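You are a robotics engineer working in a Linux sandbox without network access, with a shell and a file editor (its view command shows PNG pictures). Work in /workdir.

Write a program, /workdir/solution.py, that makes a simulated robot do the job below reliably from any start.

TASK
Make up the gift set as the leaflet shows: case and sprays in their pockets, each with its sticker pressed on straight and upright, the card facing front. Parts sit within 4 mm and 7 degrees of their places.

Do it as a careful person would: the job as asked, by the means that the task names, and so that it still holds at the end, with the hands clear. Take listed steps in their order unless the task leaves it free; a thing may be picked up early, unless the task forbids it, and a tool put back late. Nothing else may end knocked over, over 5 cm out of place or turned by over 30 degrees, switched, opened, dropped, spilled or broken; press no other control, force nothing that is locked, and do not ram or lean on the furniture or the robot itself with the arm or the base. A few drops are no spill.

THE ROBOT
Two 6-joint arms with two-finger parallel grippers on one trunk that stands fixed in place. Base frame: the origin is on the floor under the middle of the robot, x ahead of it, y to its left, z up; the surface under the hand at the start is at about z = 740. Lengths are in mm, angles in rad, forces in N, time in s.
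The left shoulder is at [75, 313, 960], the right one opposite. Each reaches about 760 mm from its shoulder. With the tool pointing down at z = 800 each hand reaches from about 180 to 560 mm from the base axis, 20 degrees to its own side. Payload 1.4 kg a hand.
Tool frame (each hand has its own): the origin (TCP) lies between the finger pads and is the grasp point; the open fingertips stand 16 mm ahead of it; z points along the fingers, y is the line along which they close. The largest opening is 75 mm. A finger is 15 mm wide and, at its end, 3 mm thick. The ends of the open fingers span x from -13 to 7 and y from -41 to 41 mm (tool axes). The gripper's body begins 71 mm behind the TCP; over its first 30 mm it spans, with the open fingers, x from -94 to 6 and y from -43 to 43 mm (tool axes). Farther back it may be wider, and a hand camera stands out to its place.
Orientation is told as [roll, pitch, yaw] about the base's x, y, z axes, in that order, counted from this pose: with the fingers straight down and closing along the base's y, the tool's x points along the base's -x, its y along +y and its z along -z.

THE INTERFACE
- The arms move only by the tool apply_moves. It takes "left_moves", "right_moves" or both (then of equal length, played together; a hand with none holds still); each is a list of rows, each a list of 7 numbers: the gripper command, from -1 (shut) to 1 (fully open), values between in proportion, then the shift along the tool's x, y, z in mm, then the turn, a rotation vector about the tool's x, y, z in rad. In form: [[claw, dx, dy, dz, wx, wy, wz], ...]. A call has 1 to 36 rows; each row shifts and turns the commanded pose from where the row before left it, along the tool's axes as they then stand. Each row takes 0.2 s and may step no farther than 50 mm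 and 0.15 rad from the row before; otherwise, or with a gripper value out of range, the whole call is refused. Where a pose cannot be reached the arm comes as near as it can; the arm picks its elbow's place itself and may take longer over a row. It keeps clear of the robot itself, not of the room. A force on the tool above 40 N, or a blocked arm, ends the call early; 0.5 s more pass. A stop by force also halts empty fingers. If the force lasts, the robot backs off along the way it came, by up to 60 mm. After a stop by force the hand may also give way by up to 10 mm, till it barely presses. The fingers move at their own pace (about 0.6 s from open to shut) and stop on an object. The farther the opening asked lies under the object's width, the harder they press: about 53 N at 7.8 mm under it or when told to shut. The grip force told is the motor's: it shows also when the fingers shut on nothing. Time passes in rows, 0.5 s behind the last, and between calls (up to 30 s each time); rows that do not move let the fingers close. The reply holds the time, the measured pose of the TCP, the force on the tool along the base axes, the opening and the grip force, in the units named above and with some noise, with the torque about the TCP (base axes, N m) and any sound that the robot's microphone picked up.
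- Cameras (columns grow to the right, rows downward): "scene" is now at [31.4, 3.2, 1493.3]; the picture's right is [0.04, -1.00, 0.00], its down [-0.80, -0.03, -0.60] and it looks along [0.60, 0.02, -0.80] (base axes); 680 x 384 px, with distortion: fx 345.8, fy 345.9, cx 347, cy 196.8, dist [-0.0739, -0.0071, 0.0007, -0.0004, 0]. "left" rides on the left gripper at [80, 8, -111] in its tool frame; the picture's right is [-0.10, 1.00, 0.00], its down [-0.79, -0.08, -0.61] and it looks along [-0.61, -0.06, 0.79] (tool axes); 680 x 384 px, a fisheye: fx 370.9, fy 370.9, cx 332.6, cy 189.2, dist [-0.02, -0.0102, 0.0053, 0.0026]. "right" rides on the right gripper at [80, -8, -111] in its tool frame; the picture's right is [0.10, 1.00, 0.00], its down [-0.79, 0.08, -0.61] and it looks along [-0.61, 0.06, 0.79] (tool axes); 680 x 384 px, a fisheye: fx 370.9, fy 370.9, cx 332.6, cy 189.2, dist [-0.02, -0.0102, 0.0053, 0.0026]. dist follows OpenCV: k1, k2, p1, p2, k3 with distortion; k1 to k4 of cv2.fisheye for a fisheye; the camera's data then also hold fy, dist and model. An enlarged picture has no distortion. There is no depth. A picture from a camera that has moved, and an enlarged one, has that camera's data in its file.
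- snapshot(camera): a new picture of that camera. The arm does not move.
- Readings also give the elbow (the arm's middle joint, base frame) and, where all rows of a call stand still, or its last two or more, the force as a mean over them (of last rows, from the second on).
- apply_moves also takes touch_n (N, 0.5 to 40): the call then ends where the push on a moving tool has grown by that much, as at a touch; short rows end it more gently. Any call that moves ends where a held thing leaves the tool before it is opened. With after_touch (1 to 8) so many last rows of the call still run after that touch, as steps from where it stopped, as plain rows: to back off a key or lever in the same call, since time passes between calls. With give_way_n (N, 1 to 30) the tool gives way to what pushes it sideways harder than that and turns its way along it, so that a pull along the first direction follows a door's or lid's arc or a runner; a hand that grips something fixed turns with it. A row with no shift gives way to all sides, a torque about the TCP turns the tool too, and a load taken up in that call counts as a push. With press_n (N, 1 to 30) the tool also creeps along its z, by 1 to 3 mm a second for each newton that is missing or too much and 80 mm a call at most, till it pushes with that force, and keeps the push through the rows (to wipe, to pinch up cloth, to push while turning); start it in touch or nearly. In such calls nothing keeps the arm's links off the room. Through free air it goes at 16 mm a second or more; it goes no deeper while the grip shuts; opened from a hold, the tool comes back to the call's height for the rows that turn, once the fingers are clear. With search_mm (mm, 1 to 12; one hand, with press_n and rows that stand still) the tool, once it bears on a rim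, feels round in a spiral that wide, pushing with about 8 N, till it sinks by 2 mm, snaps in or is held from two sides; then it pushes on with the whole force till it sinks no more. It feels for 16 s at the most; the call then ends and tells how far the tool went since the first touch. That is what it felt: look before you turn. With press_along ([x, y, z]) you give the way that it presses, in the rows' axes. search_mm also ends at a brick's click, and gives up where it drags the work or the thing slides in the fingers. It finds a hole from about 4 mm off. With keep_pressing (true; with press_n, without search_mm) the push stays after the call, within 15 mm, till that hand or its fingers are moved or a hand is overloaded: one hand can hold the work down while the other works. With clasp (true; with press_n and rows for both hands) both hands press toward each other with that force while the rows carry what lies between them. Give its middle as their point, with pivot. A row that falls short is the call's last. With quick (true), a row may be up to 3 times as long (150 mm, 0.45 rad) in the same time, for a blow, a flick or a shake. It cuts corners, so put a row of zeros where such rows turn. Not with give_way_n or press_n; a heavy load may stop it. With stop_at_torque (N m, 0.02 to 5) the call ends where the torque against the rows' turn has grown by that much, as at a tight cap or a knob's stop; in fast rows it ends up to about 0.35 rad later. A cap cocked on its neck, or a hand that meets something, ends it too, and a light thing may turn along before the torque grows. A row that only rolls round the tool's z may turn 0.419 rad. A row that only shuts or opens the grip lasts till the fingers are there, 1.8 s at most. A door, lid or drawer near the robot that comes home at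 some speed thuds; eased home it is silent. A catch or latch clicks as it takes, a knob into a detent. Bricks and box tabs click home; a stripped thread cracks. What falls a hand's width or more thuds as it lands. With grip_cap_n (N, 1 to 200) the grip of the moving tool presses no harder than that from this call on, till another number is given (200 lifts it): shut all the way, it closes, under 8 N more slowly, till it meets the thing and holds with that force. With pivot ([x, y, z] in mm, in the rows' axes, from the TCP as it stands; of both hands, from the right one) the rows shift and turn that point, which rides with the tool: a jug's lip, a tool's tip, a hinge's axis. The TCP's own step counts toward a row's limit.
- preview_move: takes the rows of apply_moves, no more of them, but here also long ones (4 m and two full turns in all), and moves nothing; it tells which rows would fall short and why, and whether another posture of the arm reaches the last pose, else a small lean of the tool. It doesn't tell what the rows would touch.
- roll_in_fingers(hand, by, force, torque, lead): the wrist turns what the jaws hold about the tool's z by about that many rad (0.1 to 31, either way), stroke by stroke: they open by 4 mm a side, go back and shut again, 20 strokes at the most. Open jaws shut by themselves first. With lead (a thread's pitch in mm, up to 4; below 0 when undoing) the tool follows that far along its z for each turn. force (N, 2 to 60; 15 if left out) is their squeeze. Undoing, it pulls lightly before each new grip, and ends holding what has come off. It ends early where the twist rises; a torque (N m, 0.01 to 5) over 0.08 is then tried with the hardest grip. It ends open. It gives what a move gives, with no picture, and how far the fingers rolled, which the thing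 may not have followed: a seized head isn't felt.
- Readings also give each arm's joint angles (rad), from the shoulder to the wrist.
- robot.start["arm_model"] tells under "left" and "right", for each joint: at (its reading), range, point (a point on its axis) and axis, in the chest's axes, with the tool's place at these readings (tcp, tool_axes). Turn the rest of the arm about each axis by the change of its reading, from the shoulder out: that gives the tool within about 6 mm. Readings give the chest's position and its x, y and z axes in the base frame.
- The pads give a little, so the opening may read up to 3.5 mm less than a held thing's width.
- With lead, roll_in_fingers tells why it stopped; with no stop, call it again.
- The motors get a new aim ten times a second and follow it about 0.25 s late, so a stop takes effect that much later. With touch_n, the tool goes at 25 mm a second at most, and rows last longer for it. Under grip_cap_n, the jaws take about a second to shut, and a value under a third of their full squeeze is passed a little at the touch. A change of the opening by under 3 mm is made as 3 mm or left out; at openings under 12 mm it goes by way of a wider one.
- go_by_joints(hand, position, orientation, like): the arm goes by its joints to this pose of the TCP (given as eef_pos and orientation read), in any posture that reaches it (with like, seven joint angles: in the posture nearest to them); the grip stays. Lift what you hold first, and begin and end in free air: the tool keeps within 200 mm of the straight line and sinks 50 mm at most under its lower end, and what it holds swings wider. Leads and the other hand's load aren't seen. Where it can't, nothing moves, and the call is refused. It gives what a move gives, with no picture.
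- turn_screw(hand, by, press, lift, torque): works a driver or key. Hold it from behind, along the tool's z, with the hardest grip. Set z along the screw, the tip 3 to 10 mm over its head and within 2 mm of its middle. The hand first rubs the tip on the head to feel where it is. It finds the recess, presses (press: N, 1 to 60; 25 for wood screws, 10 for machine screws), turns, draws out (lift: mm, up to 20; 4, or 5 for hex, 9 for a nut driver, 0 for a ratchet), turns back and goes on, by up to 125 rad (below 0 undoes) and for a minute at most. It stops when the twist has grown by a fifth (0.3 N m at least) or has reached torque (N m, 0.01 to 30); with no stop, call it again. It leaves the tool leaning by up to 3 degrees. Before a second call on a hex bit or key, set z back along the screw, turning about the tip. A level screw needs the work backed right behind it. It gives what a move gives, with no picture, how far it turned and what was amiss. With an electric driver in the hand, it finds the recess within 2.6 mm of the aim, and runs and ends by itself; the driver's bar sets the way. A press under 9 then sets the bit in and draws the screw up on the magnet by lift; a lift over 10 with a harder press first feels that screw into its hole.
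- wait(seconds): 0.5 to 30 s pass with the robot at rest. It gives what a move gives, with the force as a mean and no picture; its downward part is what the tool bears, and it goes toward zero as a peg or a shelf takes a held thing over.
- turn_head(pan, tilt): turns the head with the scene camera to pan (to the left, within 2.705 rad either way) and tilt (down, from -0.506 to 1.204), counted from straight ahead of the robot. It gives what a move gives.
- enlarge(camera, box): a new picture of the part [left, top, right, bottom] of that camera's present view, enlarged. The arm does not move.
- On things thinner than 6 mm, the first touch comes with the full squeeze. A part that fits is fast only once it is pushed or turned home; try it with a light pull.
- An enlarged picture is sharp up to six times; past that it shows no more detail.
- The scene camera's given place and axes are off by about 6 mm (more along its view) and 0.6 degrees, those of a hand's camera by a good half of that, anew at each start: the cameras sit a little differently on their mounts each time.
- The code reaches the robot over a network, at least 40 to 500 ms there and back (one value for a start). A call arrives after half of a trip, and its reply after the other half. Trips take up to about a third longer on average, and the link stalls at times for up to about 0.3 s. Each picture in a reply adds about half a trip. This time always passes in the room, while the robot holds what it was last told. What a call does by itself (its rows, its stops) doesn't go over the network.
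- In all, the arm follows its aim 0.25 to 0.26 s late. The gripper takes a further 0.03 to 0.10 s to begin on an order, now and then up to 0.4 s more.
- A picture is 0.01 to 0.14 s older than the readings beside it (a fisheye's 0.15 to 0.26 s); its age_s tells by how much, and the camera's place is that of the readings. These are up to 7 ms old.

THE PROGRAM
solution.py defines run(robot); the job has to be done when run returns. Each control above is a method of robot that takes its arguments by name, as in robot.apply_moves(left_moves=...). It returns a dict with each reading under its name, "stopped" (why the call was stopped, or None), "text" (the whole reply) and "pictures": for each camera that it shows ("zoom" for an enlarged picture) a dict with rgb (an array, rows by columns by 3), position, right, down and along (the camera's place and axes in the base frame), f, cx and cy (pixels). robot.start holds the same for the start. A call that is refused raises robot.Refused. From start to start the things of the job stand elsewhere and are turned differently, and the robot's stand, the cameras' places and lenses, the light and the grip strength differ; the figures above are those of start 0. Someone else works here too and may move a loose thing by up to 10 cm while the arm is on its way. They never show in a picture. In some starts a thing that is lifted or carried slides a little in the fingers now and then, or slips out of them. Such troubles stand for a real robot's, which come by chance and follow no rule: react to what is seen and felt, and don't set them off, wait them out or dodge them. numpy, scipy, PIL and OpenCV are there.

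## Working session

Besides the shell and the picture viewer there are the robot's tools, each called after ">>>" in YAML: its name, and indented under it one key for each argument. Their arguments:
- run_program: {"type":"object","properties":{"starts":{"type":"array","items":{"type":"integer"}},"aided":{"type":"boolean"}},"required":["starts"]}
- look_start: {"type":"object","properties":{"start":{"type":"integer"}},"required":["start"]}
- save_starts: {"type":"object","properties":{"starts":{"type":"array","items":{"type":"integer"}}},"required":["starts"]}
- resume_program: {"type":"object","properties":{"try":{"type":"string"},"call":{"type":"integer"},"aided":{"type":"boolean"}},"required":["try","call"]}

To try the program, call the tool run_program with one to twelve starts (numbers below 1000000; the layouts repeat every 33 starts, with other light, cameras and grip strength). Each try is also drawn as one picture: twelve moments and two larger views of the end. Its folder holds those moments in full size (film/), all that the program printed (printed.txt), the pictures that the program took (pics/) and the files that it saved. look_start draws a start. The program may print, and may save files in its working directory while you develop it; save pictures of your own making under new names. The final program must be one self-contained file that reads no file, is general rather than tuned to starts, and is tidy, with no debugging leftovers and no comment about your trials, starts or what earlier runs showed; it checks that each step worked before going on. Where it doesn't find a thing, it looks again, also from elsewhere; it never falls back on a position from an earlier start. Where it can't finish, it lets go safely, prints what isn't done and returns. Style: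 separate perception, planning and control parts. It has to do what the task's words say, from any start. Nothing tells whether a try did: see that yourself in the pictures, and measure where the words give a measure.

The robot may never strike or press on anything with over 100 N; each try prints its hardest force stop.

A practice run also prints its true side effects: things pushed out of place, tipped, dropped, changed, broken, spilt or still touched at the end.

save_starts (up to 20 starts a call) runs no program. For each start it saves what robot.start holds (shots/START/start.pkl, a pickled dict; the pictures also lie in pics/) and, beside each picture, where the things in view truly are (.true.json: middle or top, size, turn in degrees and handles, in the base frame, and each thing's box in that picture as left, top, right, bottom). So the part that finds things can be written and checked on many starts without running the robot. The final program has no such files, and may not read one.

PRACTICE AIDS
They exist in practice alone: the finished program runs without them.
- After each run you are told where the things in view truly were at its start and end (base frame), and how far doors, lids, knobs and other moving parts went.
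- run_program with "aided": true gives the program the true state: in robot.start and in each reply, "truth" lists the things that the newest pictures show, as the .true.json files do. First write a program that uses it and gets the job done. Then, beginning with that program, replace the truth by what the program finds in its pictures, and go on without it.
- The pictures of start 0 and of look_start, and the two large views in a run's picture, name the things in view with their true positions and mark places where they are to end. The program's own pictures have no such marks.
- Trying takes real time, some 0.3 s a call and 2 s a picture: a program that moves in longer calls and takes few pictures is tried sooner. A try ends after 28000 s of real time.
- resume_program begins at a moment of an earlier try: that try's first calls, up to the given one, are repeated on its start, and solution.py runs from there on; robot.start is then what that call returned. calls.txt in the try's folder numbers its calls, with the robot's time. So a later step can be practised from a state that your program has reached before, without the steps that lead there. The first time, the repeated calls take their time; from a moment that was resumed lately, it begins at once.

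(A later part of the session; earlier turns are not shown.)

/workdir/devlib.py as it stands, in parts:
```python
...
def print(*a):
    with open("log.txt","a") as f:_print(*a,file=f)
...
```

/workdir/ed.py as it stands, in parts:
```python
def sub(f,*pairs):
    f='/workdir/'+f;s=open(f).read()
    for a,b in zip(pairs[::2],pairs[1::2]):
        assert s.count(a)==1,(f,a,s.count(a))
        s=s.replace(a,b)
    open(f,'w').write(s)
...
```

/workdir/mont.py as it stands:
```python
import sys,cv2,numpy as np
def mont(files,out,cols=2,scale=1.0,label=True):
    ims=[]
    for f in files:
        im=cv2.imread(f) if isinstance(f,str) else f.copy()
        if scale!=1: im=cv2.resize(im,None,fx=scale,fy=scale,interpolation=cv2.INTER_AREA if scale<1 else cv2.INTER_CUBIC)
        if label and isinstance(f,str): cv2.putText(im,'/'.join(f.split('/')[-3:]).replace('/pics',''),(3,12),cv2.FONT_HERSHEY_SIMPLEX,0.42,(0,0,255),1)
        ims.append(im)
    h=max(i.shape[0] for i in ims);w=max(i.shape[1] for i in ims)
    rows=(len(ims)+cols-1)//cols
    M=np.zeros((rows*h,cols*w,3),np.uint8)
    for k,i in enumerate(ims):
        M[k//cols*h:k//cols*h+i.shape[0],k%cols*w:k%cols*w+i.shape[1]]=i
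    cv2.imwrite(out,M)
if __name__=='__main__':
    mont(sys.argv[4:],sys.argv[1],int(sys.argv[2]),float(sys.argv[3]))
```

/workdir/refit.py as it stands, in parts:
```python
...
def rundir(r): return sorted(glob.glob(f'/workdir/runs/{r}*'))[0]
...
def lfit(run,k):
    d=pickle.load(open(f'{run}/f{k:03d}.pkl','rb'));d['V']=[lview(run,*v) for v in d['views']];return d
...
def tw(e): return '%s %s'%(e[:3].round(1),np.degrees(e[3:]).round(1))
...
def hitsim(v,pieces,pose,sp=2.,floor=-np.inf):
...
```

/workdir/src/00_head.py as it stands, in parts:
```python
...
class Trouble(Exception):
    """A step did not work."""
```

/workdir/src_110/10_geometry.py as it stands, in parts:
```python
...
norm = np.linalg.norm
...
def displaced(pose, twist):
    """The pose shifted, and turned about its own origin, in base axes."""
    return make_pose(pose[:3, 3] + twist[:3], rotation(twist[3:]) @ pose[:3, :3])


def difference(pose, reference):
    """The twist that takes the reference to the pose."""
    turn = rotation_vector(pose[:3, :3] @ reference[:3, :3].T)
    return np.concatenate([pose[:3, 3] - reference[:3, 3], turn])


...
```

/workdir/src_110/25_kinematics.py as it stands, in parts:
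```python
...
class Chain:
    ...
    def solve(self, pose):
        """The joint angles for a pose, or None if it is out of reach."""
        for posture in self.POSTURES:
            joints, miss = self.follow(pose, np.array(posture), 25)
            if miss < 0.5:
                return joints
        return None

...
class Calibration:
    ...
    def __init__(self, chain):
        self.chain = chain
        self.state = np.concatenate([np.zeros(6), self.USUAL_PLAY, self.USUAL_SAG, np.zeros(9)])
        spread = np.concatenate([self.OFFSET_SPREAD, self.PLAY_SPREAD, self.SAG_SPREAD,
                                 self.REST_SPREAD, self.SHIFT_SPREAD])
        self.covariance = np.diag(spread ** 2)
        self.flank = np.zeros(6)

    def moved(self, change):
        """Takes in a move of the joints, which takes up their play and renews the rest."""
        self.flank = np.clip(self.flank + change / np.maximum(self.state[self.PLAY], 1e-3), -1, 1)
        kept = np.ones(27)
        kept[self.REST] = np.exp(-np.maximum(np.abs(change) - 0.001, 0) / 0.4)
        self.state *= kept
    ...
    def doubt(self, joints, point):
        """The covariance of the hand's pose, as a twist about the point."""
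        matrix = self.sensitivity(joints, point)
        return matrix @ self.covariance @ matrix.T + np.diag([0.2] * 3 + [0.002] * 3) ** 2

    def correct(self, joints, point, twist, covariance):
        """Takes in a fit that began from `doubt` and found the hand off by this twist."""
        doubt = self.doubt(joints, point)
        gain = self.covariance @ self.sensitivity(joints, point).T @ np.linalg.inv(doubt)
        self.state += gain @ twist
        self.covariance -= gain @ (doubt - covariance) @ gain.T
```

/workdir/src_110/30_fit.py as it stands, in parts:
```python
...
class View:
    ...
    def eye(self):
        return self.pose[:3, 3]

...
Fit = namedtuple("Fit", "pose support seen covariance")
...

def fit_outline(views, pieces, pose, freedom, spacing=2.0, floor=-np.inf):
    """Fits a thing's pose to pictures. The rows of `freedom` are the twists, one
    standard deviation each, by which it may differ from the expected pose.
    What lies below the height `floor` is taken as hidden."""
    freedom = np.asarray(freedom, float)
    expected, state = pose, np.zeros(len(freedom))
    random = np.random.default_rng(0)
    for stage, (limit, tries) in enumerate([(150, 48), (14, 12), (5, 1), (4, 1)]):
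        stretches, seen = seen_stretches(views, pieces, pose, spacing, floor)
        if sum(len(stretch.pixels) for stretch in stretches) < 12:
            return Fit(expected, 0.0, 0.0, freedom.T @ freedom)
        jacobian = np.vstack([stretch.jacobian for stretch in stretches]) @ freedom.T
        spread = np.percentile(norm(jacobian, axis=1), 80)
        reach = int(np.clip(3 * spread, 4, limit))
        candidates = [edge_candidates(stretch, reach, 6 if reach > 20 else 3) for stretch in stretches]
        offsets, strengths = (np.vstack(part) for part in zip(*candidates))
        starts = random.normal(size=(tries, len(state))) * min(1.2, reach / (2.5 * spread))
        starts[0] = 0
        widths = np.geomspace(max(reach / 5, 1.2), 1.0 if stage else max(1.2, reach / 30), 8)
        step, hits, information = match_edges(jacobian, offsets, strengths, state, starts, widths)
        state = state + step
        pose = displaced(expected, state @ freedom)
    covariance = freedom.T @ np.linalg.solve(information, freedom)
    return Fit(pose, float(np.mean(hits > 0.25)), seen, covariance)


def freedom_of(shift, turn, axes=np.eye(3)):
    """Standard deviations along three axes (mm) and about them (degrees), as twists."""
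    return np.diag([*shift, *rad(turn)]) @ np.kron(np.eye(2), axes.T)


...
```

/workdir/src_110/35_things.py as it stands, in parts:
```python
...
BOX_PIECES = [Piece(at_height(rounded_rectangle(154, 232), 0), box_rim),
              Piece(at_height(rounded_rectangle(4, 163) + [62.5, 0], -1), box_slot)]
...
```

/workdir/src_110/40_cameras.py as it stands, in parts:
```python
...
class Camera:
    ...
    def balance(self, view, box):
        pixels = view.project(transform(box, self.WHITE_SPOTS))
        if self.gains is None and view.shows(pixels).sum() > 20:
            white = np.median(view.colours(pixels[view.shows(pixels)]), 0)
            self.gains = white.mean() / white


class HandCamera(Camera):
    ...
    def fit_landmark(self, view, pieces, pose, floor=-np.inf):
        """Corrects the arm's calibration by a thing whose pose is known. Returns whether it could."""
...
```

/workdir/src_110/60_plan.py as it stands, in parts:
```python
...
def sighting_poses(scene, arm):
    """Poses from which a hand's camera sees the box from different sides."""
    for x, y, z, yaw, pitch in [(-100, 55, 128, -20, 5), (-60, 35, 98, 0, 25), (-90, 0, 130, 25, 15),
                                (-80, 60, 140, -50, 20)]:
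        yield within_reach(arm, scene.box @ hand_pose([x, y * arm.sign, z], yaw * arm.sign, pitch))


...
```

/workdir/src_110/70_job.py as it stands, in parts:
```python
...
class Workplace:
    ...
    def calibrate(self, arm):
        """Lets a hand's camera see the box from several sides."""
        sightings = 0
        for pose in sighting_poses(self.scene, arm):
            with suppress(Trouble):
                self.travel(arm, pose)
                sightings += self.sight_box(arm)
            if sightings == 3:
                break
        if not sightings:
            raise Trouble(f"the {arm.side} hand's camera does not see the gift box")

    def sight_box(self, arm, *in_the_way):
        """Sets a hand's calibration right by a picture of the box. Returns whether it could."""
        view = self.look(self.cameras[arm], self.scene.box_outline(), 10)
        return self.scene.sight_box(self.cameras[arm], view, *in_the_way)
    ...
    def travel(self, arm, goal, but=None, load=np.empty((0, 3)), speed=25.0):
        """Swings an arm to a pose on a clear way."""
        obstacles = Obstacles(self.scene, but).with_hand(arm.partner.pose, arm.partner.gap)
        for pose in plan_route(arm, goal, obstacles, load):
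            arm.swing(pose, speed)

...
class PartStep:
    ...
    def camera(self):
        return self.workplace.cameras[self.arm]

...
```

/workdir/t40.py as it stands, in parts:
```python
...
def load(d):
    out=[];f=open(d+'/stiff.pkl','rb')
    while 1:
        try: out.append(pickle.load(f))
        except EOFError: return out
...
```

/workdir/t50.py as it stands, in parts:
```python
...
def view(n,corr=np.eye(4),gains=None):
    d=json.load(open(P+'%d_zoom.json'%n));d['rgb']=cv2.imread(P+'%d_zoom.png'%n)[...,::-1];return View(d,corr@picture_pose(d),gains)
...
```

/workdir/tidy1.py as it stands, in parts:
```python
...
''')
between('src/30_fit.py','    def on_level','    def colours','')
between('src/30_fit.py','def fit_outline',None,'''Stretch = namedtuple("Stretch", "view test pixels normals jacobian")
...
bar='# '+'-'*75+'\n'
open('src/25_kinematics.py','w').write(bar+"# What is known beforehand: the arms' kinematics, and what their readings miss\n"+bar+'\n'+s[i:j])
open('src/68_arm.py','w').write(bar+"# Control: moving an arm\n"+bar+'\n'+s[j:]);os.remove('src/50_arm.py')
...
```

```bash
cd /workdir; grep -n "fit_landmark" -r src dev.py; sed -n 1,60p src/35_things.py; head -40 runs/112_start21167/log.txt | cut -c1-200
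```

```text
src/45_scene.py:108:        found = camera.fit_landmark(view, BOX_PIECES, self.box)
src/75_sticker.py:72:            if not camera.fit_landmark(view, self.sticker.pieces, place):
src/40_cameras.py:98:    def fit_landmark(self, view, pieces, pose, floor=-np.inf):
# ---------------------------------------------------------------------------
# Perception: how the things look (colours are balanced on the box's white top)
# ---------------------------------------------------------------------------

def redness(colours):
    return np.log((colours[..., 0] + 10) / (colours[..., 1] + 10))


def blueness(colours):
    return np.log((colours[..., 2] + 10) / (colours[..., 1] + 10))


def coolness(colours):
    return blueness(colours) - redness(colours)


def brightness(colours):
    return np.log(colours.mean(-1) + 10)


def yellow(colours):
    return ramp(-blueness(colours), 0.4, 0.6) * ramp(redness(colours), 0.4, 0.33) * ramp(redness(colours), -0.05, 0.05)


def pink(colours):
    return ramp(redness(colours), 0.06, 0.36) * ramp(blueness(colours), -0.08, 0.0)


def blue(colours):
    return ramp(coolness(colours), 0.2, 0.5) * ramp(redness(colours), -0.06, -0.12)


def green(colours):
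    return ramp(-redness(colours), 0.15, 0.35) * ramp(-blueness(colours), 0.0, 0.1)


def orange(colours):
    """In bright light the camera cuts off its red, so that it looks yellow."""
    reddish = np.maximum(ramp(redness(colours), 0.25, 0.37), 0.7 * ramp(colours[..., 0], 195, 215))
    return reddish * ramp(-blueness(colours), 0.3, 0.5)


def navy(colours):
    return ramp(blueness(colours), 0.11, 0.2) * ramp(redness(colours), -0.1, -0.05) * ramp(redness(colours), 0.2, 0.1)


def edge_of(colour, step=0.3):
    """A test for edges with more of a colour inside than outside."""
    return lambda inside, outside: ramp(colour(inside) - colour(outside), step / 4, step)


def box_rim(inside, outside):
    return (ramp(inside[..., 2] / (outside[..., 2] + 5), 1.25, 1.6) * ramp(coolness(inside), -0.5, -0.35)
            * (0.55 + 0.45 * ramp(coolness(inside) - coolness(outside), 0.05, 0.2)))


def box_slot(inside, outside):
    return 0.5 * ramp(outside[..., 2] / (inside[..., 2] + 5), 1.0, 1.15) * ramp(coolness(inside), -0.45, -0.3)


[3 3s]  fit 1 find_mount v [1] sup 0.98 seen 0.31 d [-2.2 -0.2  2.1] [0.1 0.  0.1]deg -> [-2.2 -0.2  2.1] rpy[0.1 0.  0.1]
[6 6s]  fit 2 find_mount v [2] sup 0.99 seen 0.30 d [ 3.4 -0.3 -4.7] [-0.1 -0.1 -0.2]deg -> [ 3.4 -0.3 -4.7] rpy[-0.1 -0.1 -0.2]
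[11 9s]  fit 3 find_box v [4] sup 1.00 seen 1.00 d [-13.9 -11.6   3.2] [-0.7  0.1 -0.3]deg -> [504.1  40.4 775.2] rpy[-0.7  0.1 -0.3]
[13 9s]  fit 4 fit_part v [6] sup 0.99 seen 1.00 d [-0. -0.  0.] [-0.1 -0.2  0. ]deg -> [494.9 227.4 759. ] rpy[-0.1 -0.2  1.7]
[15 9s]  fit 5 fit_part v [8] sup 0.95 seen 1.00 d [-0.3 -0.2  0.4] [0.4 0.1 0. ]deg -> [500.2 312.4 765.4] rpy[0.4 0.1 4. ]
[17 9s]  fit 6 fit_part v [10] sup 0.91 seen 1.00 d [-0.1 -0.1  1.5] [-0.5  0.8 -0. ]deg -> [512.2 402.3 766.5] rpy[  0.9   0.2 109.3]
[19 9s]  fit 7 search_sticker v [12] sup 1.00 seen 1.00 d [-0.8 -1.2  0.2] [-0.2 -0.4 -0.3]deg -> [ 545.2 -285.2  814.5] rpy[-0.2 -0.4 -0.3]
[21 9s]  fit 8 search_sticker v [14] sup 1.00 seen 1.00 d [ 0.6 -1.1  0.3] [-0.2 -0.5 -0.3]deg -> [ 558.6 -225.1  814.6] rpy[-0.2 -0.5 -0.3]
[23 9s]  fit 9 search_sticker v [16] sup 1.00 seen 1.00 d [-0.1 -1.   0.2] [-0.1 -0.3 14.7]deg -> [ 545.9 -165.   814.5] rpy[-0.1 -0.3 -0.3]
[25 9s]  fit 10 fit_standing_card v [18] sup 0.94 seen 0.60 d [ 5.7  2.  -0.2] [-0.3 -2.1 -0.7]deg -> [633.7 324.  749.8] rpy[-0.3 -2.1 -0.7]
[27 24s]  fit 11 fit_landmark v [19] sup 0.99 seen 0.84 d [1.1 4.8 4.1] [-1.6 -1.5  0.6]deg -> [505.2  45.2 776.1] rpy[-1.6 -1.5  0.3]
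[29 26s]  fit 12 fit_landmark v [20] sup 0.87 seen 0.95 d [0.4 0.6 1.5] [-0.1 -0.   0.4]deg -> [504.5  41.  773.5] rpy[-0.1 -0.   0.1]
[31 29s]  fit 13 fit_landmark v [21] sup 0.99 seen 0.95 d [ 0.1 -1.1 -0. ] [-0.2  0.1 -0. ]deg -> [504.2  39.3 772. ] rpy[-0.2  0.1 -0.3]
[35 41s]  fit 14 fit_landmark v [22] sup 0.73 seen 0.84 d [-3.  -7.2 -2.3] [ 0.8 -0.2  2.4]deg -> [501.2  33.2 769.7] rpy[ 0.7 -0.3  2.1]
[37 44s]  fit 15 fit_landmark v [23] sup 0.57 seen 0.94 d [-0.  -2.5  1.3] [-0.   0.3 -0.1]deg -> [504.1  37.9 773.3] rpy[-0.   0.3 -0.4]
[39 46s]  fit 16 fit_landmark v [24] sup 0.70 seen 0.94 d [-0.9  2.7 -0.8] [0.  0.2 0.1]deg -> [503.2  43.1 771.2] rpy[-0.   0.2 -0.2]
[41 50s]  fit 17 fit_landmark v [25] sup 0.67 seen 1.00 d [-0.3 -5.   1.1] [-0.1 -0.1 -0.2]deg -> [503.8  35.4 773.1] rpy[-0.1 -0.1 -0.5]
[43 57s] CHECKPOINT yellow call 43
[43 57s] > PartStep approach
[46 66s]  fit 18 fit_landmark v [26] sup 0.64 seen 0.91 d [ 1.3 -2.   1.1] [0.2 0.7 0.2]deg -> [505.4  38.4 773.1] rpy[ 0.2  0.7 -0.1]
[47 66s]  fit 19 fit_landmark v [27] sup 0.63 seen 0.91 d [ 0.  -0.2  0. ] [0.  0.1 0.1]deg -> [504.2  40.2 772. ] rpy[ 0.   0.1 -0.2]
[49 72s] > PartStep refit
[50 72s]  fit 20 fit_part v [28] sup 0.97 seen 1.00 d [ 1.   3.1 -1.2] [0.7 0.2 0.1]deg -> [495.9 230.5 757.8] rpy[ 0.6 -0.   1.8]
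[50 72s]    refit TRUE [-10. 187. -13.] yaw 2 tilt 0 | believed [ -9.3 190.1 -14.2] rpy[ 0.6 -0.   2.1]
[51 74s] > PartStep refit
[52 74s]  fit 21 fit_part v [29] sup 0.97 seen 1.00 d [-0.2 -1.  -0.5] [0.2 0.  0. ]deg -> [495.7 229.5 757.4] rpy[ 0.8 -0.   1.8]
[52 74s]    refit TRUE [-10. 187. -13.] yaw 2 tilt 0 | believed [ -9.5 189.  -14.6] rpy[ 0.8 -0.   2.1]
[53 77s]    approach [-1.7  0.  18.1] rpy[180.  10. 180.] goal [492.1  40.5 774. ] rpy[ 0.   0.  -0.3]
[55 81s] > PartStep look_at_load
[56 81s]  fit 22 look_at_load v [30] sup 1.00 seen 0.83 d [-0.5 -0.1 -0.2] [-0.1  0.1  0.3]deg -> [494.8 230.4 794.6] rpy[0.9 0.5 2.3]
[56 81s]    look_at_load TRUE [-11. 189.  24.] yaw 2 tilt 0 | believed [-10.4 190.   22.6] rpy[0.9 0.5 2.6] held [ 1.9 -0.1 17.7] rpy[180.  -10.1 179.7]
[56 81s] > PartStep put
[57 84s] > PartStep look_at_load
[58 84s]  fit 23 fit_landmark v [31] sup 0.98 seen 0.47 d [-0.8 -0.2 -0.9] [0.1 0.  0.1]deg -> [503.3  40.2 771.1] rpy[ 0.1  0.  -0.3]
[59 84s]  fit 24 look_at_load v [31, 32] sup 0.47 seen 0.86 d [ 0.4 -0.1 -0.7] [-0.  -0.4  0.4]deg -> [491.3  40.3 810.5] rpy[ 0.5 -0.2 -0.3]
[59 84s]  fit 25 look_at_load v [31, 32] sup 0.47 seen 0.86 d [ 0.4 -0.1 -0.7] [-0.  -0.4  0.4]deg -> [491.3  40.3 810.5] rpy[ 0.5 -0.2 -0.3]
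[59 84s] TROUBLE the yellow case is not seen in the fingers
[59 84s] > PartStep recover
[65 101s] > PartStep let_go
[70 109s]  fit 26 align_head v [33] sup 1.00 seen 1.00 d [ 0.   0.1 -0.1] [-0. -0. -0.]deg -> [504.1  40.5 771.9] rpy[-0.  -0.  -0.3]
```

```bash
cd /workdir; sed -n 95,118p src/45_scene.py; grep -n "def sighting_poses" -A22 src/60_plan.py; sed -n 60,80p src/75_sticker.py; grep -n "sight_box" -r src; cat dev.py | head -90
```

```text
        for part in PARTS:
            if part.name in self.places:
                view.hide(self.outline(part))
        fit = fit_outline([view], BOX_PIECES, self.box, freedom_of((2, 2, 0.3), (0.05, 0.05, 0.7)))
        if trusted(fit, 0.7):
            self.head.pose = self.box @ inverse(fit.pose) @ self.head.pose
        return trusted(fit, 0.7)

    def sight_box(self, camera, view, *in_the_way):
        """Sets a hand's calibration right by the box in one of its pictures."""
        hidden = list(view.hidden)
        for body in [*in_the_way, *(self.outline(part) for part in PARTS if part.name in self.places)]:
            view.hide(body)
        found = camera.fit_landmark(view, BOX_PIECES, self.box)
        if found:
            camera.balance(view, self.box)
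        view.hidden = hidden
        return found

    def hide_card(self, view):
        if self.card is not None:
            view.hide(transform(self.card, cuboid((-10, -CARD_WIDTH / 2, 0), (10, CARD_WIDTH / 2, CARD_HEIGHT))))

    def over_box(self, pose):
20:def sighting_poses(scene, arm):
21-    """Poses from which a hand's camera sees the box from different sides."""
22-    for x, y, z, yaw, pitch in [(-100, 55, 128, -20, 5), (-60, 35, 98, 0, 25), (-90, 0, 130, 25, 15),
23-                                (-80, 60, 140, -50, 20)]:
24-        yield within_reach(arm, scene.box @ hand_pose([x, y * arm.sign, z], yaw * arm.sign, pitch))
25-
26-
27-def watching_pose(scene, arm, aside):
28-    """A pose from which a hand's camera sees the box from its own side, clear of work so far to that side."""
29-    position = [-45, (215 + max(aside, 0)) * arm.sign, 130]
30-    square, oblique = (scene.box @ hand_pose(position, -yaw * arm.sign, 45) for yaw in (85, 70))
31-    return square if strain(arm, [square]) < 1.2 else oblique
32-
33-
34-def fill(bodies):
35-    """Points all over some convex bodies."""
36-    points = []
37-    for corners in bodies:
38-        for first, second in combinations(corners, 2):
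39-            points.append(np.linspace(first, second, 2 + int(norm(second - first) / 7)))
40-    points = np.vstack(bodies + points)
41-    return points[np.unique((points / [6, 3, 6]).round(), axis=0, return_index=True)[1]]
42-

    def pinning_spot(self):
        return transform(self.goal, pinning_spot(self.sticker))

    def peel(self):
        """Pinches the end that stands out over the peel block, and lifts the sticker off."""
        place, camera = self.scene.places[self.sticker.name], self.workplace.cameras[self.arm]
        path = [place @ pose for pose in peeling_path(self.sticker, self.skew)]
        self.workplace.travel(self.arm, shifted(path[0], [-45, 0, 25]))
        self.arm.grip(20)
        for pose in (shifted(path[0], [-22, 0, 2]), shifted(path[0], [-8, 0, 0]), path[0]):
            view = camera.look(transform(place, self.sticker.pieces[0].corners), 15)
            if not camera.fit_landmark(view, self.sticker.pieces, place):
                raise Trouble(f"the {self.sticker.name} is no longer where it was")
            self.arm.move(pose, 7.0)
        self.arm.settle(path[0], (1.5, 1.5, 1.5), 4)
        self.arm.grip(0)
        tip = transform(inverse(place) @ self.arm.pose, Z * TIP)
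        self.held = inverse(pinch_pose([*tip[:2], 0], self.skew, 0.0))
        self.arm.move(path[-1], 4.0, by_way_of=path[1:-1])

src/45_scene.py:103:    def sight_box(self, camera, view, *in_the_way):
src/78_card.py:177:        if not (self.workplace.sight_box(self.workplace.right, card) or self.scene.find_box()):
src/75_sticker.py:85:        sighted = self.workplace.sight_box(self.arm)
src/75_sticker.py:88:        if not (self.workplace.sight_box(self.helper) or sighted):
src/75_sticker.py:189:        self.workplace.sight_box(arm)
src/70_job.py:58:                sightings += self.sight_box(arm)
src/70_job.py:64:    def sight_box(self, arm, *in_the_way):
src/70_job.py:67:        return self.scene.sight_box(self.cameras[arm], view, *in_the_way)
src/70_job.py:75:            self.sight_box(arm)
src/70_job.py:76:            self.sight_box(arm)
src/70_job.py:252:            sighted = self.scene.sight_box(self.camera, views[0], outline)
src/70_job.py:253:            if not (sighted or self.workplace.sight_box(self.arm.partner)):
src/70_job.py:304:            self.workplace.sight_box(self.arm)
# ---- dev hooks (not part of the final program)
import pickle,os,time,sys
np.set_printoptions(precision=2,suppress=True,linewidth=200)
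class Dev: n=0;calls=0;t=0;robot=None;tag=''
def log(*a):
    with open('log.txt','a') as f: print('[%d %.0fs]'%(Dev.calls,Dev.t),*a,file=f)
def fmt(T): return '%s rpy%s'%(T[:3,3].round(1),np.degrees(Rotation.from_matrix(T[:3,:3]).as_euler('xyz')).round(1))
def tw(e): return '%s %sdeg'%(e[:3].round(1),np.degrees(e[3:]).round(1))
class Spy:
    def __init__(s,r): s._r=r;s.start=r.start;s.Refused=r.Refused;Dev.robot=s;s.truth={}
    def __getattr__(s,k):
        def f(**kw):
            Dev.calls+=1;r=getattr(s._r,k)(**kw);Dev.t=r.get('time_s',Dev.t);s.last=r
            for t in r.get('truth') or []: s.truth[t['name']]=t
            if r.get('stopped'): log('STOPPED',k,r['stopped'])
            extra=[l for l in r['text'].split('\n') if not l.startswith(('left_','right_','chest','head pan','time_s')) and 'joints allow' not in l and 'times; it has' not in l and l!='taken']
            if extra: log('TEXT',extra)
            return r
        return f
_vi=View.__init__
def _view_init(s,p,pose,gains=None):
    _vi(s,p,pose,gains);Dev.n+=1;s.n=Dev.n
    cv2.imwrite('v%03d.png'%Dev.n,np.asarray(p['rgb'])[...,::-1])
    
    pickle.dump(dict(f=p['f'],cx=p['cx'],cy=p['cy'],pose=pose,gains=gains,truth=dict(Dev.robot.truth)),open('v%03d.pkl'%Dev.n,'wb'))
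View.__init__=_view_init
_fo=fit_outline
def fit_outline(views,pieces,pose,freedom,spacing=2.0,floor=-np.inf):
    F=_fo(views,pieces,pose,freedom,spacing,floor);Dev.k=getattr(Dev,'k',0)+1
    if sys._getframe(2).f_code.co_name=='<genexpr>': Dev.k-=1;return F
    log(' fit',Dev.k,sys._getframe(1).f_code.co_name,'v',[v.n for v in views],'sup %.2f seen %.2f'%(F.support,F.seen),'d',tw(difference(F.pose,pose)),'->',fmt(F.pose))
    pickle.dump(dict(views=[(v.n,v.pose,v.hidden) for v in views],pieces=[(p.corners,getattr(p.test,'__name__',''),p.solid) for p in pieces],pose=pose,freedom=freedom,spacing=spacing,floor=floor,fit=tuple(F)),open('f%03d.pkl'%Dev.k,'wb'))
    return F
class _P(pickle.Pickler):
    def persistent_id(s,o):
        for i,t in enumerate(PARTS+STICKERS):
            if o is t: return 'T:%d'%i
        return 'robot' if isinstance(o,Spy) else ('G:'+o.__name__ if (isinstance(o,type) or callable(o)) and getattr(o,'__name__',None) in globals() and globals()[o.__name__] is o and getattr(o,'__module__','')==__name__ else None)
class _U(pickle.Unpickler):
    def persistent_load(s,i): return Dev.robot if i=='robot' else (PARTS+STICKERS)[int(i[2:])] if i[0]=='T' else globals()[i[2:]]
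def checkpoint(name,obj):
    _P(open('cp_%s.pkl'%name,'wb')).dump((Dev.calls,obj));log('CHECKPOINT',name,'call',Dev.calls)
def restore(run,name):
    Dev.calls,obj=_U(open('/workdir/runs/%s/cp_%s.pkl'%(run,name),'rb')).load();return obj
_move=Arm.move
def _move2(s,pose,speed=12.0,extra=0.0,by_way_of=()):
    p0=s.pose;r=_move(s,pose,speed,extra,by_way_of);by=sys._getframe(1).f_code.co_name
    with open('moves.txt','a') as f: print(Dev.calls,s.side[0],by,'to',pose[:3,3].round(1),'len %.1f'%norm(pose[:3,3]-p0[:3,3]),'err',tw(difference(s.pose,pose)),'F',s.force,'gap',s.gap,file=f)
    return r
Arm.move=_move2

_ti=Trouble.__init__
def _t_init(s,*a): _ti(s,*a);sys._getframe(1).f_code.co_name!='do' and log('TROUBLE',*a)
Trouble.__init__=_t_init
def tpose(name):
    t=[v for k,v in Dev.robot.truth.items() if name in k]
    if not t: return np.eye(4),0
    t=t[0];return flat_pose(t['centre'],rad(t['yaw']+90))@make_pose([0,7.5*('spray' in t['name']),0]),t['tilt']
def vs(W,name,pose):
    """believed pose against truth, both in the box frame"""
    if not Dev.robot.truth: return ''
    B=tpose('gift box')[0] if any('gift box' in k for k in Dev.robot.truth) else make_pose([500,265+tpose('navy')[0][1,3],760])
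    T,tilt=tpose(name);T=inverse(shifted(B,[0,0,12]))@T;P=inverse(W.scene.box)@pose
    return 'TRUE %s yaw %.0f tilt %s | believed %s'%(T[:3,3].round(1),np.degrees(yaw_of(T)),tilt,fmt(P))
def trace(cls,name,after=None):
    f=getattr(cls,name)
    def g(s,*a,**k):
        log('>',cls.__name__,name);r=f(s,*a,**k)
        if after: log('  ',name,after(s,r))
        return r
    setattr(cls,name,g)
_key=lambda s:s.part.name.split()[0]+(' mask' if s.part is CASE else ' pocket')
trace(PartStep,'refit',lambda s,r:vs(s,_key(s),s.place))
trace(PartStep,'look_at_load',lambda s,r:vs(s,_key(s),s.arm.pose@s.held)+' held '+fmt(s.held))
trace(PartStep,'approach',lambda s,r:fmt(r.grasp)+' goal '+fmt(r.goal))
for n in('put','let_go','recover'): trace(PartStep,n)
def vsk(s,pose): return vs(s,s.sticker.name,pose)+' part '+vs(s,s.sticker.part.name.split()[0]+(' mask' if s.sticker.part is CASE else ' pocket'),s.scene.places[s.sticker.part.name]).split('|')[0]
trace(StickerStep,'fit',lambda s,r:vsk(s,r)+' goal '+fmt(inverse(s.scene.box)@s.goal))
_fls=Scene.fit_laid_sticker
def _fls2(s,st,views):
    r=_fls(s,st,views);T,tilt=tpose(st.name);P=tpose(st.part.name.split()[0]+(' mask' if st.part is CASE else ' pocket'))[0]
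    log('   LAID',st.name,'off',r is not None and tw(r),'TRUE off',(inverse(P)@T)[:3,3].round(1)-[st.middle,0,st.part.size[2]/2],'yaw %.0f tilt'%np.degrees(yaw_of(inverse(P)@T)),tilt);return r
Scene.fit_laid_sticker=_fls2
for n in('plan','peel','bring','line_up','release','press'): trace(StickerStep,n)
_play=Arm.play
def _play2(s,path,extra=0.0):
    j0=s.joints;_play(s,path,extra);e=difference(s.read_pose,s.chain.pose(path[-1]))
    if norm(e[:3])>20 or norm(e[3:])>.06:
        log('SHORT',s.side,tw(e),'from',j0,'to',path[-1],'got',s.joints,'rows',len(path))
Arm.play=_play2
```

```bash
cd /workdir; cat > ed_113.py <<'E'
from ed import sub
sub('src/30_fit.py',
'''def fit_outline(views, pieces, pose, freedom, spacing=2.0, floor=-np.inf):
    """Fits a thing's pose to pictures. The rows of `freedom` are the twists, one
    standard deviation each, by which it may differ from the expected pose.
    What lies below the height `floor` is taken as hidden."""
    freedom = np.asarray(freedom, float)
    expected, state = pose, np.zeros(len(freedom))
''','''def fit_outline(views, pieces, pose, freedom, spacing=2.0, floor=-np.inf, start=0.0):
    """Fits a thing's pose to pictures. The rows of `freedom` are the twists, one
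    standard deviation each, by which it may differ from the expected pose; the search
    begins at `start` times these. What lies below the height `floor` is taken as hidden."""
    freedom = np.asarray(freedom, float)
    expected, state = pose, np.zeros(len(freedom)) + start
    pose = displaced(expected, state @ freedom)
''')
E
python3 ed_113.py
cat > t56.py <<'E'
# stress test of first box sightings
from refit import *
import time
from multiprocessing import Pool
first,cal,rest=pickle.load(open('t55.pkl','rb'))
STARTS=[np.array([x,y,0,0,0,0.]) for x,y in [(0,1.3),(0,-1.3),(1.3,0),(-1.3,0),(1.3,1.3),(-1.3,-1.3),(1.3,-1.3),(-1.3,1.3)]]
def one(a):
    i,r=a;out=[]
    try: d=lfit('/workdir/runs/'+r[0],r[1])
    except Exception as e: return out
    F=Fit(*d['fit']);v=d['V'];fr=np.array(d['freedom']);rng=np.random.default_rng(i)
    for k in range(4):
        P=displaced(F.pose,rng.normal(size=6)@fr*1.0)   # 1.3 times the true spread
        t=time.process_time();G=fit_outline(v,BOX_PIECES,P,fr);t=time.process_time()-t
        e=norm(difference(G.pose,F.pose)[:3]);row=[r[0],r[2],G.support,e,t,[]]
        if G.support<.9:
            for s in STARTS:
                H=fit_outline(v,BOX_PIECES,P,fr,start=s);row[-1].append((H.support,norm(difference(H.pose,F.pose)[:3])))
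        out.append(row)
    return out
if __name__=='__main__':
    R=[r for r in first if r[2]>.8 and int(r[0][:3])>=96]
    print(len(R))
    with Pool(2) as p: O=sum(p.map(one,list(enumerate(R))),[])
    pickle.dump(O,open('t56.pkl','wb'))
    print(len(O),'time',np.mean([o[4] for o in O]),'wrong',sum(o[3]>6 for o in O))
    for o in O:
        if o[3]>6: print(o[0],o[1],'%.2f %.0f'%(o[2],o[3]),' '.join('%.2f/%.0f'%x for x in o[5]))
    print('right but low',sorted(round(o[2],2) for o in O if o[3]<=6 and o[2]<.86))
E
OMP_NUM_THREADS=1 timeout 560 python3 t56.py
```

```text
139
556 time 0.19364081695683494 wrong 22
098_start20131 1.0 0.52 31 0.65/13 0.53/31 0.99/0 0.38/34 0.99/0 0.44/32 0.99/0 0.38/34
098_start20135 0.86 0.77 13 0.63/44 0.50/51 0.97/5 0.09/116 0.97/5 0.08/150 0.71/30 0.09/115
098_start20136 1.0 0.83 52 0.83/52 1.00/0 1.00/0 0.83/52 1.00/0 1.00/0 1.00/0 0.83/52
098_start20146 1.0 0.83 21 0.78/52 1.00/0 1.00/0 0.47/31 1.00/0 0.27/26 1.00/0 0.48/37
098_start20146 0.83 0.57 37 0.49/18 0.80/5 0.79/5 0.37/61 0.55/57 0.65/42 0.79/5 0.37/61
099_start20179 1.0 0.87 32 0.78/13 0.81/94 0.77/13 0.55/63 0.77/13 0.34/88 0.81/94 0.49/47
100_start20164 0.99 0.87 19 0.99/0 0.79/19 0.99/0 0.99/0 0.99/0 0.76/3 0.87/19 0.99/0
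100_start20169 0.99 0.56 32 0.56/32 0.61/25 0.99/0 0.42/34 0.99/0 0.38/36 0.81/21 0.44/34
100_start20169 1.0 0.78 15 1.00/0 0.80/15 0.79/15 0.62/69 1.00/0 0.56/83 0.80/15 0.63/69
105_start20462 1.0 0.92 6 
105_start20465 0.96 0.81 51 0.80/51 0.84/10 0.86/128 0.95/0 0.86/128 0.96/0 0.86/128 0.95/0
105_start20488 1.0 0.72 52 0.71/38 1.00/0 0.69/39 0.72/52 0.70/36 1.00/0 1.00/0 0.72/52
106_start20808 1.0 0.44 36 1.00/0 0.44/36 1.00/0 0.38/33 1.00/0 0.08/116 1.00/0 0.41/34
106_start20809 0.99 0.66 12 0.63/53 0.98/0 0.99/0 0.19/48 0.80/51 0.19/48 0.98/0 0.20/134
107_start20823 0.99 0.84 12 0.99/0 0.99/0 0.99/0 0.80/53 0.80/53 0.99/0 0.99/0 0.80/53
109_start20823 0.99 0.81 12 0.89/3 0.99/0 0.99/0 0.82/12 0.74/45 0.99/0 0.99/0 0.99/0
109_start20833 1.0 0.55 65 0.42/139 0.46/77 0.81/121 0.99/1 0.81/121 0.90/3 0.64/125 0.99/1
112_start21159 0.99 0.67 27 0.25/99 0.67/27 0.75/52 0.12/109 0.75/52 0.45/32 0.99/0 0.11/108
112_start21170 1.0 0.75 30 0.47/35 0.44/84 0.76/31 0.11/153 1.00/0 0.11/153 0.75/93 0.19/47
112_start21175 0.94 1.00 6 
112_start21179 0.99 0.78 54 0.78/54 0.99/0 0.25/58 0.78/54 0.24/61 0.99/0 0.78/54 0.78/54
112_start21183 0.97 0.70 12 0.97/0 0.70/12 0.98/0 0.70/12 0.98/0 0.97/0 0.97/0 0.97/0
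right but low [0.76, 0.79, 0.8, 0.8, 0.8, 0.81, 0.83, 0.85, 0.85, 0.85, 0.86, 0.86, 0.86, 0.86, 0.86, 0.86, 0.86]
```

```bash
cd /workdir; sed -n 1,75p src/68_arm.py; sed -n 245,262p src/70_job.py; sed -n 82,92p src/75_sticker.py; grep -n "floor" -r src | grep -v 30_fit
```

```text
# ---------------------------------------------------------------------------
# Control: moving an arm
# ---------------------------------------------------------------------------

class Arm:
    """Moves one arm to true poses, allowing for the friction in its joints."""

    # For each joint: how far its aim has to lead it (rad), how far it hangs off its aim (rad), and N m per rad.
    FRICTION = np.array([6.0, 15.5, 10.0, 9.0, 9.0, 8.0]) * 1e-3
    DROOP = np.array([0.0, -1.5, -1.5, 0.0, 0.0, 0.0]) * 1e-3
    STIFFNESS = np.array([85.0, 85.0, 85.0, 10.0, 10.0, 10.0])

    def __init__(self, robot, side):
        self.robot, self.side = robot, side
        self.sign = 1 if side == "left" else -1
        self.chain = Chain(robot.start["arm_model"][side], np.array(robot.start["chest position"]))
        self.calibration = Calibration(self.chain)
        self.partner = self.read_pose = self.joints = self.gap = None
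        self.note(robot.start)
        self.command, self.claw = self.read_pose, 1.0

    @property
    def pose(self):
        return self.calibration.pose(self.joints)

    def note(self, reply):
        """Takes the readings out of a reply."""
        axes = Rotation.from_euler("xyz", reply[self.side + "_orientation"]).as_matrix() @ TOOL_DOWN
        angles = np.array(reply[self.side + "_joint angles"])[Chain.USED]
        self.note_pose(make_pose(reply[self.side + "_eef_pos"], axes), angles)
        self.gap = reply[self.side + "_finger_gap"]

    def note_pose(self, pose, near=None):
        """Takes in a reading of the tool's pose, which is finer than those of the joints."""
        joints = self.chain.follow(pose, self.joints if near is None else near, 4)[0]
        if self.joints is not None:
            self.calibration.moved(joints - self.joints)
        self.read_pose, self.joints = pose, joints

    def go_by_joints(self, joints):
        """Goes to these joint angles by the robot's own means, after which its command is known exactly."""
        pose = self.chain.pose(joints)
        position = pose[:3, 3].round(1)
        angles = Rotation.from_matrix(pose[:3, :3] @ TOOL_DOWN).as_euler("xyz").round(3)
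        try:
            self.note(self.robot.go_by_joints(hand=self.side, position=position.tolist(), orientation=angles.tolist(),
                                              like=np.insert(joints, 2, 0).round(3).tolist()))
        except self.robot.Refused:
            return
        self.command = make_pose(position, Rotation.from_euler("xyz", angles).as_matrix() @ TOOL_DOWN)

    def take_hold(self):
        """Sets the command anew, to where the arm is."""
        self.go_by_joints(self.joints)

    def rows_to(self, pose):
        """Rows that take the command to a pose, rounded as the robot rounds them."""
        begin, rows = self.command, []
        twist = difference(pose, begin)
        count = 1 + int(max(norm(twist[:3]) / 45, norm(twist[3:]) / 0.14))
        for done in range(1, count + 1):
            step = inverse(self.command) @ displaced(begin, twist * done / count)
            shift, turn = step[:3, 3].round(1), rotation_vector(step[:3, :3]).round(3)
            rows.append([self.claw, *shift.tolist(), *turn.tolist()])
            self.command = self.command @ make_pose(shift, rotation(turn))
        return rows

    def send(self, commands, **options):
        """Plays commanded poses, one a row. A stop makes the robot drop the commands of both arms."""
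        rows = [row for pose in commands for row in self.rows_to(pose)]
        for first in range(0, len(rows), 36):
            reply = self.robot.apply_moves(**{self.side + "_moves": rows[first:first + 36]}, **options)
            self.note(reply)
            if reply["stopped"] or "out of reach" in reply["text"]:
                self.partner.note(reply)
        self.look_at_load()

    def look_at_load(self, with_box=False):
        """Finds how the part sits in the fingers now, and, over the box, how the hand stands."""
        outline = self.scene.outline(self.part, self.arm.pose @ self.held)
        views = [self.camera.look(outline, 45 if with_box else 15)]
        if with_box:
            sighted = self.scene.sight_box(self.camera, views[0], outline)
            if not (sighted or self.workplace.sight_box(self.arm.partner)):
                raise Trouble("the gift box is no longer where it was")
            views.append(self.side_view(outline))
        for shift, turn in [(3.0, 4.0), (10.0, 15.0)]:
            freedom = freedom_of((shift, 0.5, shift), (0.3, turn, 0.3), self.arm.pose[:3, :3])
            fit = fit_outline(views, self.part.pieces, self.arm.pose @ squared(self.held), freedom)
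            if trusted(fit, 0.5) and self.is_gripped():
                self.held = inverse(self.arm.pose) @ fit.pose
                return
        raise Trouble(f"the {self.part.name} is not seen in the fingers")
        """Holds the sticker above its place, with the left hand's camera on it."""
        load = transform(self.held, self.sticker.pieces[0].corners)
        self.workplace.travel(self.arm, self.hovering(30), load=load, speed=20.0)
        sighted = self.workplace.sight_box(self.arm)
        self.workplace.travel(self.helper, shifted(self.pin, self.pinning_spot() - X * 12) @ make_pose([-8, 0, -80]))
        self.helper.grip(0)
        if not (self.workplace.sight_box(self.helper) or sighted):
            raise Trouble("the gift box is no longer where it was")
        self.look_at_load()

    def views(self, pose):
src/45_scene.py:131:            return fit_outline(views, part.pieces, pose, freedom_of((shift, shift, 4), (2, 4, turn)), floor=BOX_Z + 1)
src/45_scene.py:138:        fit = fit_outline([view], part.pieces, pocket, freedom_of((2, 1.5, 0.3), (0.5, 0.3, 1.5)), floor=BOX_Z + 1)
src/45_scene.py:144:        self.accept(part, fit_outline([view], part.pieces, self.places[part.name], freedom, floor=BOX_Z + 1))
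src/45_scene.py:277:        fit = fit_outline(views, CARD_PIECES, self.slot(), freedom_of((1, 1, 4), (1.5, 3, 0.5)), floor=BOX_Z + 1)
src/20_models.py:33:# The card's stand is a bar: the heights of its slot's floor and of its top, and its width behind the slot.
src/40_cameras.py:98:    def fit_landmark(self, view, pieces, pose, floor=-np.inf):
src/40_cameras.py:102:        fit = fit_outline([view], pieces, pose, freedom, floor=floor)
```

```bash
cd /workdir; cat > ed_113b.py <<'E'
from ed import sub
sub('src/30_fit.py',
'''def freedom_of(shift, turn, axes=np.eye(3)):''',
'''def fit_from_all_sides(views, pieces, pose, freedom):
    """A fit for a pose that is in such doubt that one edge may be taken for another."""
    def merit(fit):
        deviation = np.linalg.solve(freedom.T, difference(fit.pose, pose))
        return fit.support + 0.2 * fit.seen - 0.005 * deviation @ deviation

    fits = []
    for x, y in [(0, 0), (0, 1), (0, -1), (1, 0), (-1, 0), (1, 1), (-1, -1), (1, -1), (-1, 1)]:
        fits.append(fit_outline(views, pieces, pose, freedom, start=1.3 * np.array([x, y, 0, 0, 0, 0])))
        if fits[-1].support > 0.95 and fits[-1].seen > 0.5:
            break
    return max(fits, key=merit)


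def freedom_of(shift, turn, axes=np.eye(3)):''')
sub('src/40_cameras.py',
'''    def fit_landmark(self, view, pieces, pose, floor=-np.inf):
        """Corrects the arm's calibration by a thing whose pose is known. Returns whether it could."""
        arm, origin = self.arm, pose[:3, 3]
        freedom = np.linalg.cholesky(arm.calibration.doubt(arm.joints, origin)).T * 1.3
        fit = fit_outline([view], pieces, pose, freedom, floor=floor)
        if fit.support < 0.6 or fit.seen < 0.2:
            return False
        arm.calibration.correct(arm.joints, origin, -difference(fit.pose, pose), fit.covariance)
        view.pose = self.pose
        return True
''','''    def fit_landmark(self, view, pieces, pose):
        """Corrects the arm's calibration by a thing whose pose is known.
        Returns how well the picture bears that out, or 0 if the thing is not seen."""
        arm, origin = self.arm, pose[:3, 3]
        freedom = np.linalg.cholesky(arm.calibration.doubt(arm.joints, origin)).T * 1.3
        in_doubt = norm(freedom[:, :3]) > 12
        fit = (fit_from_all_sides if in_doubt else fit_outline)([view], pieces, pose, freedom)
        if fit.support < 0.6 or fit.seen < 0.2:
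            return 0.0
        arm.calibration.correct(arm.joints, origin, -difference(fit.pose, pose), fit.covariance)
        view.pose = self.pose
        return fit.support
''')
sub('src/25_kinematics.py',
'''        self.chain = chain
        self.state = np.concatenate([np.zeros(6), self.USUAL_PLAY, self.USUAL_SAG, np.zeros(9)])
        spread = np.concatenate([self.OFFSET_SPREAD, self.PLAY_SPREAD, self.SAG_SPREAD,
                                 self.REST_SPREAD, self.SHIFT_SPREAD])
        self.covariance = np.diag(spread ** 2)
        self.flank = np.zeros(6)
''','''        self.chain = chain
        self.flank = np.zeros(6)
        self.state = self.covariance = None
        self.forget()

    def forget(self):
        """Goes back to what is known before any sighting."""
        self.state = np.concatenate([np.zeros(6), self.USUAL_PLAY, self.USUAL_SAG, np.zeros(9)])
        spread = np.concatenate([self.OFFSET_SPREAD, self.PLAY_SPREAD, self.SAG_SPREAD,
                                 self.REST_SPREAD, self.SHIFT_SPREAD])
        self.covariance = np.diag(spread ** 2)
''')
sub('src/70_job.py',
'''        """Lets a hand's camera see the box from several sides."""
        sightings = 0
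        for pose in sighting_poses(self.scene, arm):
            with suppress(Trouble):
                self.travel(arm, pose)
                sightings += self.sight_box(arm)
            if sightings == 3:
                break
        if not sightings:
            raise Trouble(f"the {arm.side} hand's camera does not see the gift box")

    def sight_box(self, arm, *in_the_way):
        """Sets a hand's calibration right by a picture of the box. Returns whether it could."""
''','''        """Lets a hand's camera see the box from several sides. If these sightings
        do not bear each other out, it begins anew from another side."""
        for order in (1, -1):
            arm.calibration.forget()
            supports = []
            for pose in list(sighting_poses(self.scene, arm))[::order]:
                with suppress(Trouble):
                    self.travel(arm, pose)
                    supports.append(self.sight_box(arm))
                if np.count_nonzero(supports) >= 3 and np.mean(supports[1:]) >= 0.8:
                    return
        if not any(supports):
            raise Trouble(f"the {arm.side} hand's camera does not see the gift box")

    def sight_box(self, arm, *in_the_way):
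        """Sets a hand's calibration right by a picture of the box. Returns how well it was seen, or 0."""
''')
sub('src/45_scene.py',
'''        """Sets a hand's calibration right by the box in one of its pictures."""''',
'''        """Sets a hand's calibration right by the box in one of its pictures. Returns how well it was seen, or 0."""''',
'''        found = camera.fit_landmark(view, BOX_PIECES, self.box)
        if found:
            camera.balance(view, self.box)
        view.hidden = hidden
        return found
''','''        support = camera.fit_landmark(view, BOX_PIECES, self.box)
        if support:
            camera.balance(view, self.box)
        view.hidden = hidden
        return support
''')
E
python3 ed_113b.py
cat > t57.py <<'E'
from refit import *
import time
from multiprocessing import Pool
first,cal,rest=pickle.load(open('t55.pkl','rb'))
def one(a):
    i,r=a;out=[]
    try: d=lfit('/workdir/runs/'+r[0],r[1])
    except Exception as e: return out
    F=Fit(*d['fit']);v=d['V'];fr=np.array(d['freedom']);rng=np.random.default_rng(i)
    for k in range(4):
        P=displaced(F.pose,rng.normal(size=6)@fr*1.0)
        t=time.process_time();G=fit_from_all_sides(v,BOX_PIECES,P,fr);t=time.process_time()-t
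        out.append([r[0],r[2],G.support,norm(difference(G.pose,F.pose)[:3]),t])
    return out
def size(r):
    try: return norm(np.array(pickle.load(open('/workdir/runs/%s/f%03d.pkl'%r[:2],'rb'))['freedom'])[:,:3])
    except Exception: return np.nan
if __name__=='__main__':
    for n,R in (('first',first),('cal',cal),('rest',rest)):
        s=np.array([size(r) for r in R if int(r[0][:3])>=105]);print(n,np.nanpercentile(s,[0,5,50,95,99,100]))
    for r,k in (('112_start21167',14),('084_start7328',14),('105_start20485',14),('106_start20485',14)):
        d=lfit(rundir(r),k);G=fit_from_all_sides(d['V'],BOX_PIECES,d['pose'],np.array(d['freedom']));print(r,d['fit'][1:3],'->',G.support,G.seen,tw(difference(G.pose,d['pose'])))
    R=[r for r in first if r[2]>.8 and int(r[0][:3])>=96]
    with Pool(2) as p: O=sum(p.map(one,list(enumerate(R))),[])
    print(len(O),'time',np.mean([o[4] for o in O]),'wrong',sum(o[3]>6 for o in O))
    for o in O:
        if o[3]>6: print(o[0],o[1],'%.2f %.0f'%(o[2],o[3]))
    # mean of the later calibration supports
    import collections
    D=collections.defaultdict(list)
    for r in sorted(first+cal,key=lambda r:r[:2]): D[r[0]].append(('F' if any(r is q for q in first) else '')+'%.2f'%r[2])
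    for k,v in D.items():
        if min(float(x.strip('F')) for x in v)<.82: print(k,*v)
E
OMP_NUM_THREADS=1 timeout 570 python3 t57.py
```

```text
first [ 3.3  3.9 34.9 35.2 36.2 36.2]
cal [3.3 3.4 3.6 4.1 4.9 5.5]
rest [0.5 0.7 3.  4.6 5.7 6.2]
112_start21167 (0.734475374732334, 0.8444846292947559) -> 0.9976133651551312 0.7576853526220615 [-5.1 21.1 -0.3] [0.8 0.3 2.4]
084_start7328 (0.4639175257731959, 0.701627486437613) -> 0.44794188861985473 0.7468354430379747 [-13.3  14.3  12.2] [-0.5 -0.   2.9]
105_start20485 (0.6573875802997858, 0.8444846292947559) -> 0.6573875802997858 0.8444846292947559 [ 6.5 -6.5  1.1] [ 0.5 -0.5 -2.2]
106_start20485 (0.6495726495726496, 0.8462929475587704) -> 0.6495726495726496 0.8462929475587704 [ 6.7 -6.4  1.5] [ 0.6 -0.6 -2.2]
556 time 0.3892844922392086 wrong 2
099_start20179 1.0 0.87 32
112_start21175 0.94 1.00 6
084_start7328 F0.99 0.86 0.99 F0.46 0.32 0.29 0.47
091_start9966 F0.77 0.88 0.99 F0.98 0.86 0.99
098_start20131 F1.00 0.93 0.99 F1.00 0.87 0.99 F0.85 F0.93 F0.11 F0.92 F0.67 F0.85 F0.78
098_start20136 F0.99 0.87 0.99 F1.00 0.85 0.99 F0.94 F0.89 F0.99 F0.75 F1.00 F0.99
098_start20146 F0.96 0.92 0.99 F1.00 0.85 0.99 F0.83 F0.89 F0.97 F0.79 F0.77 F0.70
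105_start20485 F0.99 0.86 0.99 F0.66 0.96 0.99
106_start20485 F0.98 0.87 0.99 F0.65 0.94 0.99
112_start21167 F0.99 0.87 0.99 F0.73 0.57 0.70 0.67
```

```bash
cd /workdir; cat > t58.py <<'E'
from refit import *
ims=[]
for r,k in (('084_start7328',14),('084_start7328',16),('084_start7328',11),('105_start20485',14)):
    d=lfit(rundir(r),k);G=fit_from_all_sides(d['V'],BOX_PIECES,d['pose'],np.array(d['freedom']));ims.append(cv2.resize(hitsim(d['V'][0],BOX_PIECES,G.pose),(480,480),interpolation=cv2.INTER_AREA));print(G.support)
mont(ims,'m.png',2,1.0,False)
E
python3 t58.py; ls runs | grep 7328; tail -5 runs/084_start7328/printed.txt; grep -n "fit_landmark" runs/0*_start7328/log.txt | head -20 | cut -c1-170
```

```text
0.44794188861985473
0.29880478087649404
0.9874213836477987
0.6573875802997858
084_start7328
    self.calibrate(arm)
    ~~~~~~~~~~~~~~^^^^^
  File "solution.py", line 1643, in calibrate
    raise Trouble(f"the {arm.side} hand's camera does not see the gift box")
<run_path>.Trouble: the right hand's camera does not see the gift box
11:[27 26s]  fit 11 fit_landmark v [19] sup 0.99 seen 0.86 d [-8.8 16.2 -5.4] [ 0.7  2.1 -0.2]deg -> [498.5  59.2 766.6] rpy[ 0.7  2.1 -0. ]
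12:[29 29s]  fit 12 fit_landmark v [20] sup 0.86 seen 0.96 d [ 0.2 -0.2  0.6] [-0.3 -0.1  0.1]deg -> [507.5  42.7 772.6] rpy[-0.3 -0.1  0.3]
13:[31 32s]  fit 13 fit_landmark v [21] sup 0.99 seen 0.95 d [-0.5  0.9 -0.6] [0.  0.2 0.1]deg -> [506.8  43.9 771.4] rpy[0.  0.2 0.2]
14:[35 44s]  fit 14 fit_landmark v [22] sup 0.46 seen 0.70 d [-14.1  22.8  12.6] [-0.7  0.1  2.8]deg -> [493.3  65.8 784.6] rpy[-0.7  0.1  2.9]
15:[37 47s]  fit 15 fit_landmark v [23] sup 0.32 seen 0.98 d [-31.3  13.6 -13. ] [-3.4 -0.5  1. ]deg -> [476.   56.6 759. ] rpy[-3.4 -0.4  1.2]
16:[39 50s]  fit 16 fit_landmark v [24] sup 0.29 seen 0.91 d [-9.8 22.9  6.5] [-0.1 -1.9  2.8]deg -> [497.5  65.9 778.5] rpy[-0.2 -1.9  3. ]
17:[41 55s]  fit 17 fit_landmark v [25] sup 0.47 seen 0.88 d [-3.8 21.3 10.4] [ 0.2 -2.7  2.4]deg -> [503.5  64.3 782.4] rpy[ 0.1 -2.7  2.6]
```

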